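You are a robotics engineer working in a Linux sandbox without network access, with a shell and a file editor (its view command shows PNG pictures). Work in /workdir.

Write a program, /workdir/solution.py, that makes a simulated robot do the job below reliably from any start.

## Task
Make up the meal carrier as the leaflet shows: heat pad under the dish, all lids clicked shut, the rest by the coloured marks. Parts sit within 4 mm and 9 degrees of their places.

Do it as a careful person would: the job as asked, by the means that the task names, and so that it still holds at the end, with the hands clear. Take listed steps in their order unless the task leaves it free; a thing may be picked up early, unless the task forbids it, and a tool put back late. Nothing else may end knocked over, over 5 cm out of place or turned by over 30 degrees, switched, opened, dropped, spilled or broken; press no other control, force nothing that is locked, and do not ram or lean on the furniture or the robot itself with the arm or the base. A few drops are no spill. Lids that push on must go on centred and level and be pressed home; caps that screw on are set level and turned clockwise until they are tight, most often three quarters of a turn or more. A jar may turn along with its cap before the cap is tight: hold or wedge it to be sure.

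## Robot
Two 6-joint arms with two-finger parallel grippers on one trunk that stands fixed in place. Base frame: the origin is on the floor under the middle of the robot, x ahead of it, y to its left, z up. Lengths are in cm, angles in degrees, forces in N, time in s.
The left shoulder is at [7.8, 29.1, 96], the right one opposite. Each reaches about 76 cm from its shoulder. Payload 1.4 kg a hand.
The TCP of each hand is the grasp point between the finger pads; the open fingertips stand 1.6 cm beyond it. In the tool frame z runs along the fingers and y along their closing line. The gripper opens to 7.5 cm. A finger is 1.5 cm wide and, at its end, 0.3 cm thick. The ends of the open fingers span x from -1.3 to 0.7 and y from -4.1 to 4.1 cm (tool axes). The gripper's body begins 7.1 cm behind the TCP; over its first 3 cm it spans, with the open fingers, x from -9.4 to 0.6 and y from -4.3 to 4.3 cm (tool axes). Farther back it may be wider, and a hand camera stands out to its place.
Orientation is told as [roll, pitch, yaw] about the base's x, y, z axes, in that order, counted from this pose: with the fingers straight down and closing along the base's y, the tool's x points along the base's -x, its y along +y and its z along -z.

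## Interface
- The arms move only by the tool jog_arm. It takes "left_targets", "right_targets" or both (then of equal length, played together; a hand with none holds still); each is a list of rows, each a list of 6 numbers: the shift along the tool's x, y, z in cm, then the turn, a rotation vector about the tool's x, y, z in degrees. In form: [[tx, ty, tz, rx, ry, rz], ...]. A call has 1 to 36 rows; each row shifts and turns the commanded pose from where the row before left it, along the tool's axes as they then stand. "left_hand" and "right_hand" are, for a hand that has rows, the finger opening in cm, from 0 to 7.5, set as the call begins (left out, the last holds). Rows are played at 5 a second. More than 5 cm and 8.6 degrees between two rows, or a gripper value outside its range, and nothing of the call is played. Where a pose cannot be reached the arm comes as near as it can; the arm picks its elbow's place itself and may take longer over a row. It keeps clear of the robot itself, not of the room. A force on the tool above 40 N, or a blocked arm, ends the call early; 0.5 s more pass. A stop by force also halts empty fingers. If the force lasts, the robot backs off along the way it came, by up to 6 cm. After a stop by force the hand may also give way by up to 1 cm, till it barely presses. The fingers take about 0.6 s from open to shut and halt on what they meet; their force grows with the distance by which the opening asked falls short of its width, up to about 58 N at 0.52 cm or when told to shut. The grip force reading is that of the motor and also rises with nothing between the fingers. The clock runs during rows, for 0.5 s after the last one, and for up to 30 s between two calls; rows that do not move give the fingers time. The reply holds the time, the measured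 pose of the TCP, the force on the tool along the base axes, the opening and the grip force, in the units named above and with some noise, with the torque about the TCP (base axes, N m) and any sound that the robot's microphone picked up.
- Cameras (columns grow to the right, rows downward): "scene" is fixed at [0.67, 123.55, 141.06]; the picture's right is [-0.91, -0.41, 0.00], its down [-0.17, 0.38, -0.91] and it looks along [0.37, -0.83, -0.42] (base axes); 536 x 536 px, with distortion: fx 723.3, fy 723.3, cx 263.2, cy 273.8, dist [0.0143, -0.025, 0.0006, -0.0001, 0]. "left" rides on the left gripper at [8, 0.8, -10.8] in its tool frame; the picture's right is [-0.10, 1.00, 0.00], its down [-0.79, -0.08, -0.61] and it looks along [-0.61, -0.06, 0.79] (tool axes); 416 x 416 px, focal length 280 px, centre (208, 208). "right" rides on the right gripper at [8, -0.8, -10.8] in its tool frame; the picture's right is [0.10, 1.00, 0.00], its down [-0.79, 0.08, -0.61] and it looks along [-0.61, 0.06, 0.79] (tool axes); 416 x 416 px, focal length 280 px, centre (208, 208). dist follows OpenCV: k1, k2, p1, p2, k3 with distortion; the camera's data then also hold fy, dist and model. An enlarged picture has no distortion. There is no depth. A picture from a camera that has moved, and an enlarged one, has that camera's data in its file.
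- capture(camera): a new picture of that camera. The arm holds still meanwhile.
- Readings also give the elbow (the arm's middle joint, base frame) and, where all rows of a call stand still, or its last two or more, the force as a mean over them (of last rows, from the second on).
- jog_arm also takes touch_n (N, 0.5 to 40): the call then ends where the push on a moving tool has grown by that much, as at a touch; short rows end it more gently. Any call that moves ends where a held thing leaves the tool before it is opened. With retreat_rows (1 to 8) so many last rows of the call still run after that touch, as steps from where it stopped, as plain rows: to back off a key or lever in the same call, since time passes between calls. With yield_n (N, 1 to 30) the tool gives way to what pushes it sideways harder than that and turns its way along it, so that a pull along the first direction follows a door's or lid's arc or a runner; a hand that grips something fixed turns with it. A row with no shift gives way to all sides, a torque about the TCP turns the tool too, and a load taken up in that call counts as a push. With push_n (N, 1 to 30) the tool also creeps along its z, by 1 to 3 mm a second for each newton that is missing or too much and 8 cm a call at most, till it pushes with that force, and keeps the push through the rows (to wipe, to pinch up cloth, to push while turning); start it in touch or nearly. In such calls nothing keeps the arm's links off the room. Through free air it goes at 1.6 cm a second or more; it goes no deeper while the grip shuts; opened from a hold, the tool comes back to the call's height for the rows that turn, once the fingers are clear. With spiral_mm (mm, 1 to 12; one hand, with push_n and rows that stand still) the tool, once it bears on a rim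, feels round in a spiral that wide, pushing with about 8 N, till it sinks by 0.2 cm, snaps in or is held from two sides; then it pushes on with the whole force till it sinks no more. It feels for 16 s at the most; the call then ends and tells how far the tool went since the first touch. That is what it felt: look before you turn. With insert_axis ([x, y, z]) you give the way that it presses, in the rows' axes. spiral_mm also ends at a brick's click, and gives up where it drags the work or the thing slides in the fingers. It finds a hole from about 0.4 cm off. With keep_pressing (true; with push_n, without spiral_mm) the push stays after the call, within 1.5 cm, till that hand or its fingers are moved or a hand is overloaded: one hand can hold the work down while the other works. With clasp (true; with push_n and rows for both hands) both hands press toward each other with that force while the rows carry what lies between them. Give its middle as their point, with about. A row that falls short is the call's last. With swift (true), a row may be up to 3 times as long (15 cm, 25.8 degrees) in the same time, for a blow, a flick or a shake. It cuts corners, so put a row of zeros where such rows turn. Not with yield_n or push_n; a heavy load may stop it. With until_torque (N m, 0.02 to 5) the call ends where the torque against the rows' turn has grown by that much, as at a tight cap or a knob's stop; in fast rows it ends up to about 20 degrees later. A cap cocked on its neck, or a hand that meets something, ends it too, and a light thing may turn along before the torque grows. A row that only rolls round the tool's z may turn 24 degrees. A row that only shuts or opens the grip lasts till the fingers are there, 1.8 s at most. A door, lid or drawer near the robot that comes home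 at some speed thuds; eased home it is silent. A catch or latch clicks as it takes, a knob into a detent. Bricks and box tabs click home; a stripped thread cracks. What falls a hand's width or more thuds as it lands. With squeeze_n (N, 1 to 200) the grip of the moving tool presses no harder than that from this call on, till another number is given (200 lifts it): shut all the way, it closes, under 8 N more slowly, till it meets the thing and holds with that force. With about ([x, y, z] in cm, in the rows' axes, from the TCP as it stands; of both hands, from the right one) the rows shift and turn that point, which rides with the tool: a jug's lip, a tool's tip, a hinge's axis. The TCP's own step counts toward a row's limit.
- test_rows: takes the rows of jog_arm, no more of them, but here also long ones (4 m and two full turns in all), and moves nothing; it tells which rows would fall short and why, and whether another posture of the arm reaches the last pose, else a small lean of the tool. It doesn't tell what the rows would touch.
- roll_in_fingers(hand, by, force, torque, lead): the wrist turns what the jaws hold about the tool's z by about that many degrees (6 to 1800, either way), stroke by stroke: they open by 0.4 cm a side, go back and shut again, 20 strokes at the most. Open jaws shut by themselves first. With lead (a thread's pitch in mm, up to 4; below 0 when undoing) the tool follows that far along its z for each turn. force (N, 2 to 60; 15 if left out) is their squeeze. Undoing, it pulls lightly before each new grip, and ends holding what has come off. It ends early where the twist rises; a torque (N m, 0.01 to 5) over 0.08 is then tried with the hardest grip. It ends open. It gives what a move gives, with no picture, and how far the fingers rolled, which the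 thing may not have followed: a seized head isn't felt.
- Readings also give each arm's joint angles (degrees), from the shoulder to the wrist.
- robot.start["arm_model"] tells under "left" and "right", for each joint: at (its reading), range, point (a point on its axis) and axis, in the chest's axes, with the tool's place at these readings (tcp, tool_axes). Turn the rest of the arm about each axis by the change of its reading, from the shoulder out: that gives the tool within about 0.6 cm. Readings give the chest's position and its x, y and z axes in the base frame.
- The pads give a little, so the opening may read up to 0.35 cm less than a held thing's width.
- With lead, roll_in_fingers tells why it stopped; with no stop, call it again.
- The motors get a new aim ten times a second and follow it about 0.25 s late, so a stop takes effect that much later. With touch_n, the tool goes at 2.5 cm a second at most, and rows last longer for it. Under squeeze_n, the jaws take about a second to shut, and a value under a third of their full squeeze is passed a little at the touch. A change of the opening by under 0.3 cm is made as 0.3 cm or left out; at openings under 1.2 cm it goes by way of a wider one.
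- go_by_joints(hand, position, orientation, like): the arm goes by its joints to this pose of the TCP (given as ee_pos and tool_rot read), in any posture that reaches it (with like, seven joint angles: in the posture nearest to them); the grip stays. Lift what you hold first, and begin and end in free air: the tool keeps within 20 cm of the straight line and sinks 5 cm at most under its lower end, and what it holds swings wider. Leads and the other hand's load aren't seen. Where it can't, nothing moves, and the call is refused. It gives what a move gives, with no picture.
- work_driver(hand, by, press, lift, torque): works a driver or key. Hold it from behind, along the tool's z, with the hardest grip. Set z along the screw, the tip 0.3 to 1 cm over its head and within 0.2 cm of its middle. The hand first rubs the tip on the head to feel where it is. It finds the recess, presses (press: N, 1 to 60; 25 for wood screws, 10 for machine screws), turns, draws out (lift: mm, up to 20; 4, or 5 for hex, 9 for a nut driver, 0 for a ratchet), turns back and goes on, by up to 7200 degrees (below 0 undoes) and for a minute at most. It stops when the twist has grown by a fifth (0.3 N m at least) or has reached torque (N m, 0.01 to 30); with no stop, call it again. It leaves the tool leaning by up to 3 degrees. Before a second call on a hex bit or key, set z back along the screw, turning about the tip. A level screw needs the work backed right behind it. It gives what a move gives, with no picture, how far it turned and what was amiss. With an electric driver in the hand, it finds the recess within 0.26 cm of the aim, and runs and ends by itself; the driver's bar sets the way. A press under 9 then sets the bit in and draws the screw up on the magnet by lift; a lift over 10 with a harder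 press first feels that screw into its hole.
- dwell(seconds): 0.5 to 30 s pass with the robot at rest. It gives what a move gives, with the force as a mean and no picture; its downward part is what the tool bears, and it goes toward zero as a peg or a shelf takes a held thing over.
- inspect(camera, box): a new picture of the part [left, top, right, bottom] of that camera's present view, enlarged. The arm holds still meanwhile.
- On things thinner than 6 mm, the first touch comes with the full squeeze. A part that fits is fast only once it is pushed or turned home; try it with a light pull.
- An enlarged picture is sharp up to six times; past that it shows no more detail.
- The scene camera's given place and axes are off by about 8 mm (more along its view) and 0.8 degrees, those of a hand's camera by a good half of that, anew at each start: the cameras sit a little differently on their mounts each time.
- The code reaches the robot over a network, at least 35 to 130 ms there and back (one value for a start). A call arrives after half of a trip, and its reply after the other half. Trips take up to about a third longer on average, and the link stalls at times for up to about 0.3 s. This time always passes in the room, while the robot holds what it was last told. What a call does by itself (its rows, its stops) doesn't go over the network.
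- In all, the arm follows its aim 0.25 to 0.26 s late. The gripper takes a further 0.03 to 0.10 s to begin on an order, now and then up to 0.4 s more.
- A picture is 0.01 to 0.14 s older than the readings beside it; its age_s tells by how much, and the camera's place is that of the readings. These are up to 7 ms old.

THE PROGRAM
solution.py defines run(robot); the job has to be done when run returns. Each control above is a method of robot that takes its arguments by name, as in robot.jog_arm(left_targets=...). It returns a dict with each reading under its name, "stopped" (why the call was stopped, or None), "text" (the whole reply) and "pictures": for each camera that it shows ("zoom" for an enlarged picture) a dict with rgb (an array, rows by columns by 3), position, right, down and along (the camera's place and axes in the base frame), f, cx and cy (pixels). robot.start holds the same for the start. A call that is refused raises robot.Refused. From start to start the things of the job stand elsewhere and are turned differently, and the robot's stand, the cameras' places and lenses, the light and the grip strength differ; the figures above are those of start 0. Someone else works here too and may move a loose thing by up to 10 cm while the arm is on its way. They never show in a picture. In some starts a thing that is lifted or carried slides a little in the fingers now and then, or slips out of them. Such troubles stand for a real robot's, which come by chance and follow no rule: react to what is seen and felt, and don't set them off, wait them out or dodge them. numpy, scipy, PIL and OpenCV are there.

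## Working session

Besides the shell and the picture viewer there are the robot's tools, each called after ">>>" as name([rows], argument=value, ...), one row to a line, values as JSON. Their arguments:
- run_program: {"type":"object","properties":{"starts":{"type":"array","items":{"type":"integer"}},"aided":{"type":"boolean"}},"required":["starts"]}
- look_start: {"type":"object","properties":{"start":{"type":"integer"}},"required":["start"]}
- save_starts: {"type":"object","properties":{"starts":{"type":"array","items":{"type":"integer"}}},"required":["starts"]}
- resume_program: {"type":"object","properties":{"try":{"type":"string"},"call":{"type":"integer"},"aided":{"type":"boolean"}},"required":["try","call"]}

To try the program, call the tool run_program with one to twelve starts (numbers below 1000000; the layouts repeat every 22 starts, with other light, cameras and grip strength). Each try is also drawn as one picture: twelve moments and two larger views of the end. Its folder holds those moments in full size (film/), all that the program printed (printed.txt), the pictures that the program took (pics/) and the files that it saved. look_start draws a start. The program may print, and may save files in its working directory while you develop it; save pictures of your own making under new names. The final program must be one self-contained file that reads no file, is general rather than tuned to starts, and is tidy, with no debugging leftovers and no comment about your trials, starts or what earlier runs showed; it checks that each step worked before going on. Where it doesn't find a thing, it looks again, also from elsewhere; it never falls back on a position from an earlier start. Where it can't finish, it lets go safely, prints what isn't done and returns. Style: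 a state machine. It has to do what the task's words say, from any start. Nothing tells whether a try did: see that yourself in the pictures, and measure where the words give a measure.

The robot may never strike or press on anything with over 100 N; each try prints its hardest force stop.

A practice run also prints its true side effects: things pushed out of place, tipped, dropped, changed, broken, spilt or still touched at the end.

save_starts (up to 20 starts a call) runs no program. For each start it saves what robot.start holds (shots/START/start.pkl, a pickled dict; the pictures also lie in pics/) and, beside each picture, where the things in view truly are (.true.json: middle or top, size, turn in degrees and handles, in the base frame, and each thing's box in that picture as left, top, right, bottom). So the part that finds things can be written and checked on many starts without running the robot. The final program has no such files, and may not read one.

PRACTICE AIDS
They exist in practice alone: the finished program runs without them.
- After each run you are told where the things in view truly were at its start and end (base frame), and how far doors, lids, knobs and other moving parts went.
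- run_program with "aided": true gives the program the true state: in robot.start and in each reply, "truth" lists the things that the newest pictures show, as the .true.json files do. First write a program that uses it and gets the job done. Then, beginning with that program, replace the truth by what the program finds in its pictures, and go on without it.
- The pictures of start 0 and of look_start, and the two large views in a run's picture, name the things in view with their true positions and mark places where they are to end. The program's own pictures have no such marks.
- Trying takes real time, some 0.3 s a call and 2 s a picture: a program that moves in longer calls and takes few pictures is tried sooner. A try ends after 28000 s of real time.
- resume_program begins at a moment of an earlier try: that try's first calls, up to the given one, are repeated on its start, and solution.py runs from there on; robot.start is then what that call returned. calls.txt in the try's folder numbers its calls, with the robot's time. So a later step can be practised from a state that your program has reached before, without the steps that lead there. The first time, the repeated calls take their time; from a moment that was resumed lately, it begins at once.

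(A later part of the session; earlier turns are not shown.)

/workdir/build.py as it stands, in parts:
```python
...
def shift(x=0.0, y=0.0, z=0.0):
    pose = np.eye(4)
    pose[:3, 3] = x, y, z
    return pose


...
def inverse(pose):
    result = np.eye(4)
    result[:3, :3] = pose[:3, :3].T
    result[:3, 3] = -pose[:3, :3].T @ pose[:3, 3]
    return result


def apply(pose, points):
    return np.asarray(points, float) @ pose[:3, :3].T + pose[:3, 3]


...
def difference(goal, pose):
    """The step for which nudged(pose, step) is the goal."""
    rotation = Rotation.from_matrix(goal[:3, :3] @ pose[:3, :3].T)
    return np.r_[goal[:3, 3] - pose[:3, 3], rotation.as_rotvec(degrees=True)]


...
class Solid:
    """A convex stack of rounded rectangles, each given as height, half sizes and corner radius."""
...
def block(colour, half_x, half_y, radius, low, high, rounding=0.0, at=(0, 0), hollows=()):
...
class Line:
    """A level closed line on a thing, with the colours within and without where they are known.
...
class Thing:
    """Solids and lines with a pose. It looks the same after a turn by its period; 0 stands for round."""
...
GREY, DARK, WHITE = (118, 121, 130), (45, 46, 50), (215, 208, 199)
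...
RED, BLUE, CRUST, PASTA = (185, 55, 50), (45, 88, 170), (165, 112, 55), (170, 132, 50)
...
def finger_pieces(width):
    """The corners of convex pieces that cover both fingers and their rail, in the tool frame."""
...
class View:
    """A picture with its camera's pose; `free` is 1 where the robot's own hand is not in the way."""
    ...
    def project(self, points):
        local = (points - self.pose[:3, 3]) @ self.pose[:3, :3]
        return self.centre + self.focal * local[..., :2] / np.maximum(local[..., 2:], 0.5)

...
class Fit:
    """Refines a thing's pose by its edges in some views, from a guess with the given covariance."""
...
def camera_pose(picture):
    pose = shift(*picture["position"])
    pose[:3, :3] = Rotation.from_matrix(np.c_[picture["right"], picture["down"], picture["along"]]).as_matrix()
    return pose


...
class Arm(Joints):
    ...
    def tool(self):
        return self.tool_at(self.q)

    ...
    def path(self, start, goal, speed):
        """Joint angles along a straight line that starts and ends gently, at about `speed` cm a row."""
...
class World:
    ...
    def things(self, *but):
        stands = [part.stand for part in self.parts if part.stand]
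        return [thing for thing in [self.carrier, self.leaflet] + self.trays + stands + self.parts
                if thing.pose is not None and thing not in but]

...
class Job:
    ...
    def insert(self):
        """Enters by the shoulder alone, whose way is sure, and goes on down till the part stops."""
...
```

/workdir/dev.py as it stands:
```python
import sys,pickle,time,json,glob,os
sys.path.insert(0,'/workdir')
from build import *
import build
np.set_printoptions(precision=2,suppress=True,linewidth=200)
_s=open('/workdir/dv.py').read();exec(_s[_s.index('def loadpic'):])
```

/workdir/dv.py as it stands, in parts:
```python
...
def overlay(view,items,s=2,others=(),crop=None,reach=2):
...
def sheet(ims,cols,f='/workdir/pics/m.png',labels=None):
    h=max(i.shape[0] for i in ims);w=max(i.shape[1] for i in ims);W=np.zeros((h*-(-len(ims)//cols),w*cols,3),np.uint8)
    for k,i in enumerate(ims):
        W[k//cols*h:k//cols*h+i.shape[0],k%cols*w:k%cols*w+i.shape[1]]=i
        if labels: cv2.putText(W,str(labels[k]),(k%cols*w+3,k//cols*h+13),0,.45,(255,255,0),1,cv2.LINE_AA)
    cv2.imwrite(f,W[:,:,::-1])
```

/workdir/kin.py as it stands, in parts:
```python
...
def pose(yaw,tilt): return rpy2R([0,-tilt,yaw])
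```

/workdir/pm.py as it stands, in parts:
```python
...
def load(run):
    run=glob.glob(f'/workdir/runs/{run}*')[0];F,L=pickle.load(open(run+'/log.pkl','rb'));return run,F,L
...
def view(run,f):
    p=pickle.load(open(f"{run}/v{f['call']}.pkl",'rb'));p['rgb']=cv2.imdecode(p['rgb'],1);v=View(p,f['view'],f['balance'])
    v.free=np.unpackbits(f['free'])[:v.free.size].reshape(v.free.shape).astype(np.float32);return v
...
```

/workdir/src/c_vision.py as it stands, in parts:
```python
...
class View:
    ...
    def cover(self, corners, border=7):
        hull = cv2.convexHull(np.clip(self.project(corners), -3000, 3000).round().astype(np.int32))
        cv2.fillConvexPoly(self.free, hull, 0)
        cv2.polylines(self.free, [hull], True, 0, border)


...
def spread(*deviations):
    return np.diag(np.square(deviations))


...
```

View /workdir/pics/m.png

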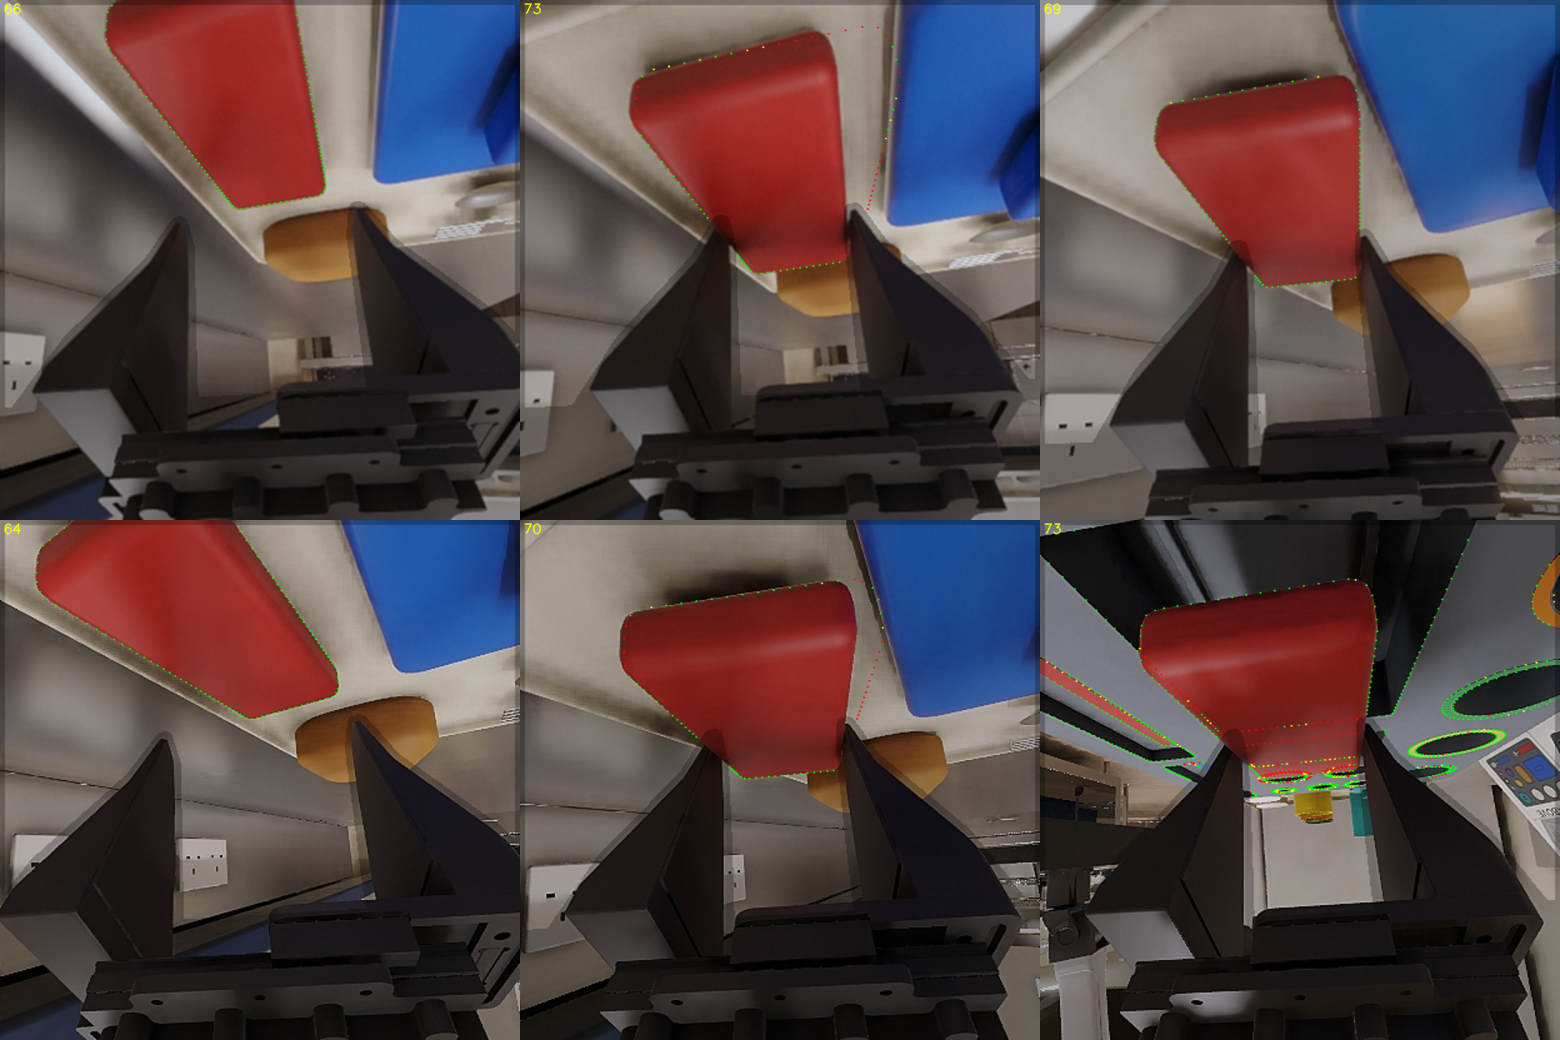

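```bash
cd /workdir && cat $(ls runs/*/pics/*zoom.json | head -1); echo; cat > solution.py <<'E'
import sys,pickle;sys.path.insert(0,'/workdir')
import harness
from build import *
def run(robot):
    job,name=pickle.load(open('/workdir/runs/017_start2/ck98.pkl','rb')) if 0 else pickle.load(open('/workdir/runs/017_start2/ck97.pkl','rb'))
    arm=job.arm
    full=robot.capture(camera='scene')['pictures']['scene']
    v=View(full,arm.base@camera_pose(full),np.ones(3))
    out=[full]
    for c,h in (((0,0,0),100),((-1,10.3,2),45)):
        p=v.project(np.array(c,float)).astype(int)
        r=robot.inspect(camera='scene',box=[int(p[0]-h),int(p[1]-h),int(p[0]+h),int(p[1]+h)]);out.append(r['pictures']['zoom']);print(r['text'][:300],{k:v for k,v in out[-1].items() if k!='rgb'},out[-1]['rgb'].shape,r['time_s'])
    pickle.dump(out,open('z.pkl','wb'))
E
```

```text
{"position": [0.67, 123.55, 141.06], "right": [-0.9113, -0.4117, 0.0], "down": [-0.1732, 0.3834, -0.9072], "along": [0.3735, -0.8267, -0.4207], "f": 1846.2, "cx": 569.3, "cy": 417.9, "age_s": 0.035}
```

>>> resume_program(try="runs/017_start2", call=97)

```text
start 2: the program crashed; ended at 201 s after 2 calls; force stops 0; side effects: mc dish is still touched; picture: runs/018_start2/film.png
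truly, at the start (base frame, cm): meal carrier middle [48.2, 8.9, 77.8], turned -91.0 degrees; heat pad middle [60.3, 36.6, 77.2], turned -91.0 degrees; dinner dish middle [39.6, 37.1, 78.7], turned -91.0 degrees; finger roll middle [58.7, 49.0, 78.4], turned -91.0 degrees; easy grip fork middle [43.2, 51.7, 77.4], turned -1.0 degrees; easy grip spoon middle [43.2, 46.5, 77.4], turned -1.0 degrees; soup pot middle [45.4, -24.1, 78.9], turned -91.0 degrees; pea pot middle [45.3, -32.4, 78.9], turned -91.0 degrees; custard pot middle [45.5, -15.8, 78.9], turned -91.0 degrees; feeding cup middle [53.6, -32.5, 80.4], turned -91.0 degrees; drinking straw middle [61.0, -33.2, 83.1], turned -91.0 degrees; butter portion middle [53.0, -15.2, 77.3], turned -91.0 degrees; jam portion middle [59.8, -15.2, 77.3], turned -91.0 degrees; little salt pot middle [56.9, -19.4, 78.6], turned -91.0 degrees; little pepper pot middle [61.0, -22.4, 78.6], turned -91.0 degrees; diet peg middle [61.1, -27.7, 78.3], turned -91.0 degrees
truly, at the end (base frame, cm): meal carrier middle [48.2, 8.9, 77.8], turned -91.0 degrees; heat pad middle [47.5, 19.2, 77.4], turned 90.0 degrees; dinner dish middle [46.8, 19.1, 83.0], turned -90.0 degrees; finger roll middle [58.7, 49.0, 78.4], turned -91.0 degrees; easy grip fork middle [43.2, 51.7, 77.4], turned -1.0 degrees; easy grip spoon middle [43.2, 46.5, 77.4], turned -1.0 degrees; soup pot middle [45.4, -24.1, 78.9], turned -91.0 degrees; pea pot middle [45.3, -32.4, 78.9], turned -91.0 degrees; custard pot middle [45.5, -15.8, 78.9], turned -91.0 degrees; feeding cup middle [53.6, -32.5, 80.4], turned -91.0 degrees; drinking straw middle [61.0, -33.2, 83.1], turned -91.0 degrees; butter portion middle [53.0, -15.2, 77.3], turned -91.0 degrees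; jam portion middle [59.8, -15.2, 77.3], turned -91.0 degrees; little salt pot middle [56.9, -19.4, 78.6], turned -91.0 degrees; little pepper pot middle [61.0, -22.4, 78.6], turned -91.0 degrees; diet peg middle [61.1, -27.7, 78.3], turned -91.0 degrees
Traceback (most recent call last):
  File "solution.py", line 12, in run
    r=robot.inspect(camera='scene',box=[int(p[0]-h),int(p[1]-h),int(p[0]+h),int(p[1]+h)]);out.append(r['pictures']['zoom']);print(r['text'][:300],{k:v for k,v in out[-1].items() if k!='rgb'},out[-1]['rgb'].shape,r['time_s'])
                                                                                                                                                                                                                    ~^^^^^^^^^^
KeyError: 'time_s'
```

```bash
cd /workdir && sed -i "s/,r\['time_s'\])/,list(r))/" solution.py
```

```text
(no output)
```

>>> resume_program(try="runs/017_start2", call=97)

```text
start 2: the program ran to its end; ended at 201 s after 3 calls; force stops 0; side effects: mc dish is still touched; picture: runs/019_start2/film.png
truly, at the start (base frame, cm): meal carrier middle [48.2, 8.9, 77.8], turned -91.0 degrees; heat pad middle [60.3, 36.6, 77.2], turned -91.0 degrees; dinner dish middle [39.6, 37.1, 78.7], turned -91.0 degrees; finger roll middle [58.7, 49.0, 78.4], turned -91.0 degrees; easy grip fork middle [43.2, 51.7, 77.4], turned -1.0 degrees; easy grip spoon middle [43.2, 46.5, 77.4], turned -1.0 degrees; soup pot middle [45.4, -24.1, 78.9], turned -91.0 degrees; pea pot middle [45.3, -32.4, 78.9], turned -91.0 degrees; custard pot middle [45.5, -15.8, 78.9], turned -91.0 degrees; feeding cup middle [53.6, -32.5, 80.4], turned -91.0 degrees; drinking straw middle [61.0, -33.2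, 83.1], turned -91.0 degrees; butter portion middle [53.0, -15.2, 77.3], turned -91.0 degrees; jam portion middle [59.8, -15.2, 77.3], turned -91.0 degrees; little salt pot middle [56.9, -19.4, 78.6], turned -91.0 degrees; little pepper pot middle [61.0, -22.4, 78.6], turned -91.0 degrees; diet peg middle [61.1, -27.7, 78.3], turned -91.0 degrees
truly, at the end (base frame, cm): meal carrier middle [48.2, 8.9, 77.8], turned -91.0 degrees; heat pad middle [47.5, 19.2, 77.4], turned 90.0 degrees; dinner dish middle [46.8, 19.1, 82.7], turned -90.0 degrees; finger roll middle [58.7, 49.0, 78.4], turned -91.0 degrees; easy grip fork middle [43.2, 51.7, 77.4], turned -1.0 degrees; easy grip spoon middle [43.2, 46.5, 77.4], turned -1.0 degrees; soup pot middle [45.4, -24.1, 78.9], turned -91.0 degrees; pea pot middle [45.3, -32.4, 78.9], turned -91.0 degrees; custard pot middle [45.5, -15.8, 78.9], turned -91.0 degrees; feeding cup middle [53.6, -32.5, 80.4], turned -91.0 degrees; drinking straw middle [61.0, -33.2, 83.1], turned -91.0 degrees; butter portion middle [53.0, -15.2, 77.3], turned -91.0 degrees; little salt pot middle [56.9, -19.4, 78.6], turned -91.0 degrees; little pepper pot middle [61.0, -22.4, 78.6], turned -91.0 degrees; diet peg middle [61.1, -27.7, 78.3], turned -91.0 degrees; dish lid middle [50.4, 37.0, 77.8], turned -93.0 degrees
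2.68 times; it has an f, cx and cy of its own {'position': array([ -1.13, 127.21, 146.19]), 'right': array([-0.91, -0.4 ,  0.  ]), 'down': array([-0.18,  0.42, -0.89]), 'along': array([ 0.36, -0.81, -0.46]), 'f': 1938.8, 'cx': 225.5, 'cy': 246.0, 'age_s': 0.046} (536, 536, 3) ['stopped', 'text', '2.68 times; it has an f, cx and cy of its own', 'pictures']
5.95 times; it has an f, cx and cy of its own {'position': array([ -1.13, 127.21, 146.19]), 'right': array([-0.91, -0.4 ,  0.  ]), 'down': array([-0.18,  0.42, -0.89]), 'along': array([ 0.36, -0.81, -0.46]), 'f': 4305.7, 'cx': 275.2, 'cy': 129.9, 'age_s': 0.043} (536, 536, 3) ['stopped', 'text', '5.95 times; it has an f, cx and cy of its own', 'pictures']
```

```bash
cd /workdir && cat > z1.py <<'E'
from dev import *
job,name=pickle.load(open('/workdir/runs/017_start2/ck97.pkl','rb'));arm=job.arm;W=job.world
full,wide,zoom=pickle.load(open('runs/019_start2/z.pkl','rb'))
part=job.part;part.pose=arm.tool@job.held
v=View(wide,arm.base@camera_pose(wide),np.ones(3))
ims=[overlay(v,[(W.carrier,np.eye(4))],1,W.things())]
f=Fit(W.carrier,np.eye(4),spread(2,2,2,2,2,2),[v],W.things(),(30,20,14,10,6,4,3,2,2,2));print(f.hits,f.count,difference(f.pose,np.eye(4)))
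v.pose=inverse(f.pose)@v.pose
ims.append(overlay(v,[(W.carrier,np.eye(4))],1,W.things()))
z=View(zoom,v.pose,np.ones(3))
ims.append(overlay(z,[(W.carrier,np.eye(4)),(part,part.pose)],1,W.things()))
sheet(ims,3)
E
python3 z1.py
```

```text
961 1078 [-0.26  1.18 -0.14  0.3   0.3  -0.29]
```

View /workdir/pics/m.png

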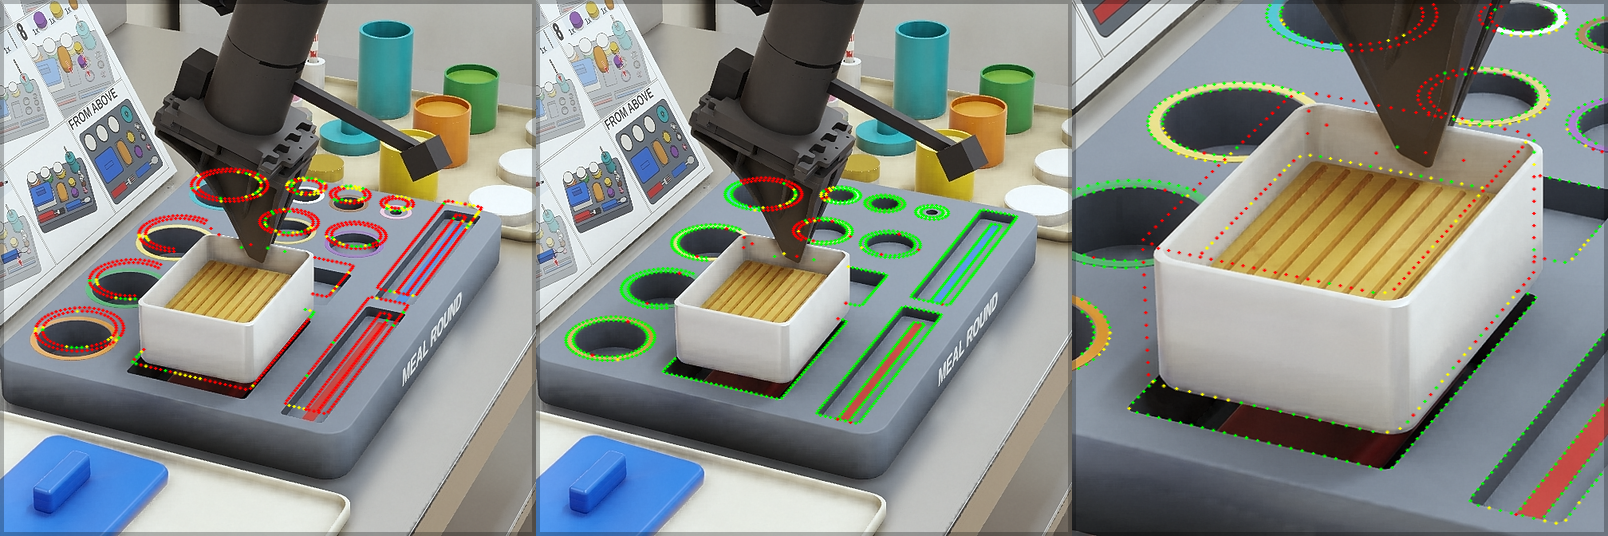

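```bash
cd /workdir && cat > z2.py <<'E'
from dev import *
import pm
job,name=pickle.load(open('/workdir/runs/017_start2/ck97.pkl','rb'));arm=job.arm;W=job.world
full,wide,zoom=pickle.load(open('runs/019_start2/z.pkl','rb'))
run,F,L=pm.load('017_start2');hv=pm.view(run,[f for f in F if f['call']==98][-1])
part=job.part;part.pose=arm.tool@job.held
v=View(wide,arm.base@camera_pose(wide),np.ones(3))
f=Fit(W.carrier,np.eye(4),spread(2,2,2,2,2,2),[v],W.things(),(30,20,14,10,6,4,3,2,2,2))
z=View(zoom,inverse(f.pose)@v.pose,np.ones(3))
for piece in finger_pieces(arm.width): z.cover(apply(arm.tool,piece),17)
def dish(a=4.25,b=5.75,r=.75,h=4.6,rb=0.,p=2.5,w=.26,tp=0):
    lay=[(rb*(1-np.cos(t)),a-tp-rb*(1-np.sin(t)),b-tp-rb*(1-np.sin(t)),r-rb*(1-np.sin(t))) for t in np.radians([0,30,60,90])]+[(h,a,b,r)]
    s=Solid(WHITE,lay,hollows=[block(None,a-w,b-w,r-w,p,9)])
    return Thing('dish',[s],[Line(a-w,b-w,r-w,h,(0,0),PASTA,WHITE,True),Line(a-w,b-w,r-w,p,(0,0),PASTA,WHITE)])
for kw in ({},dict(rb=.2),dict(rb=.3),dict(rb=.4),dict(rb=.3,h=4.55),dict(rb=.3,a=4.3,b=5.8),dict(rb=.3,p=2.6),dict(rb=.3,r=.9)):
    d=dish(**kw);o=[]
    for vs in ([hv,z],[z],[hv]):
        g=Fit(d,shift(-1.5,10.15,.9),spread(.4,.4,.4,3,3,3),vs,W.things(part),(16,12,8,5,3,2,2,2));o.append(g)
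    print(kw,*[f'{g.hits}/{g.count} {g.pose[:3,3]}' for g in o])
d=dish(rb=.3);g=Fit(d,shift(-1.5,10.15,.9),spread(.4,.4,.4,3,3,3),[hv,z],W.things(part),(16,12,8,5,3,2,2,2))
sheet([overlay(hv,[(d,g.pose)],4,[],780),overlay(z,[(d,g.pose)],2,[],780)],2)
E
python3 z2.py
```

```text
{} 123/319 [-1.59 10.07  0.83] 124/194 [-1.06  8.99  0.2 ] 92/117 [-2.21 10.14  1.47]
{'rb': 0.2} 151/318 [-1.51 10.1   0.85] 130/193 [-1.01  8.88  0.13] 66/118 [-2.31  9.79  1.6 ]
{'rb': 0.3} 146/318 [-1.5  10.1   0.85] 159/193 [-1.03  8.94  0.15] 96/123 [-1.37 10.02  1.03]
{'rb': 0.4} 146/319 [-1.54 10.1   0.78] 160/194 [-1.28  9.5   0.45] 80/123 [-1.46 10.03  1.03]
{'rb': 0.3, 'h': 4.55} 166/320 [-1.59 10.09  0.85] 164/195 [-1.23  9.37  0.43] 102/120 [-1.49 10.14  1.12]
{'rb': 0.3, 'a': 4.3, 'b': 5.8} 113/318 [-1.68 10.19  0.94] 156/196 [-0.76  8.35 -0.22] 68/118 [-2.3   9.83  1.6 ]
{'rb': 0.3, 'p': 2.6} 162/319 [-1.53 10.12  0.8 ] 132/195 [-1.12  9.17  0.25] 90/123 [-1.36 10.06  0.96]
{'rb': 0.3, 'r': 0.9} 128/317 [-1.51 10.09  0.83] 138/195 [-1.16  9.19  0.31] 101/123 [-1.39  9.99  1.04]
```

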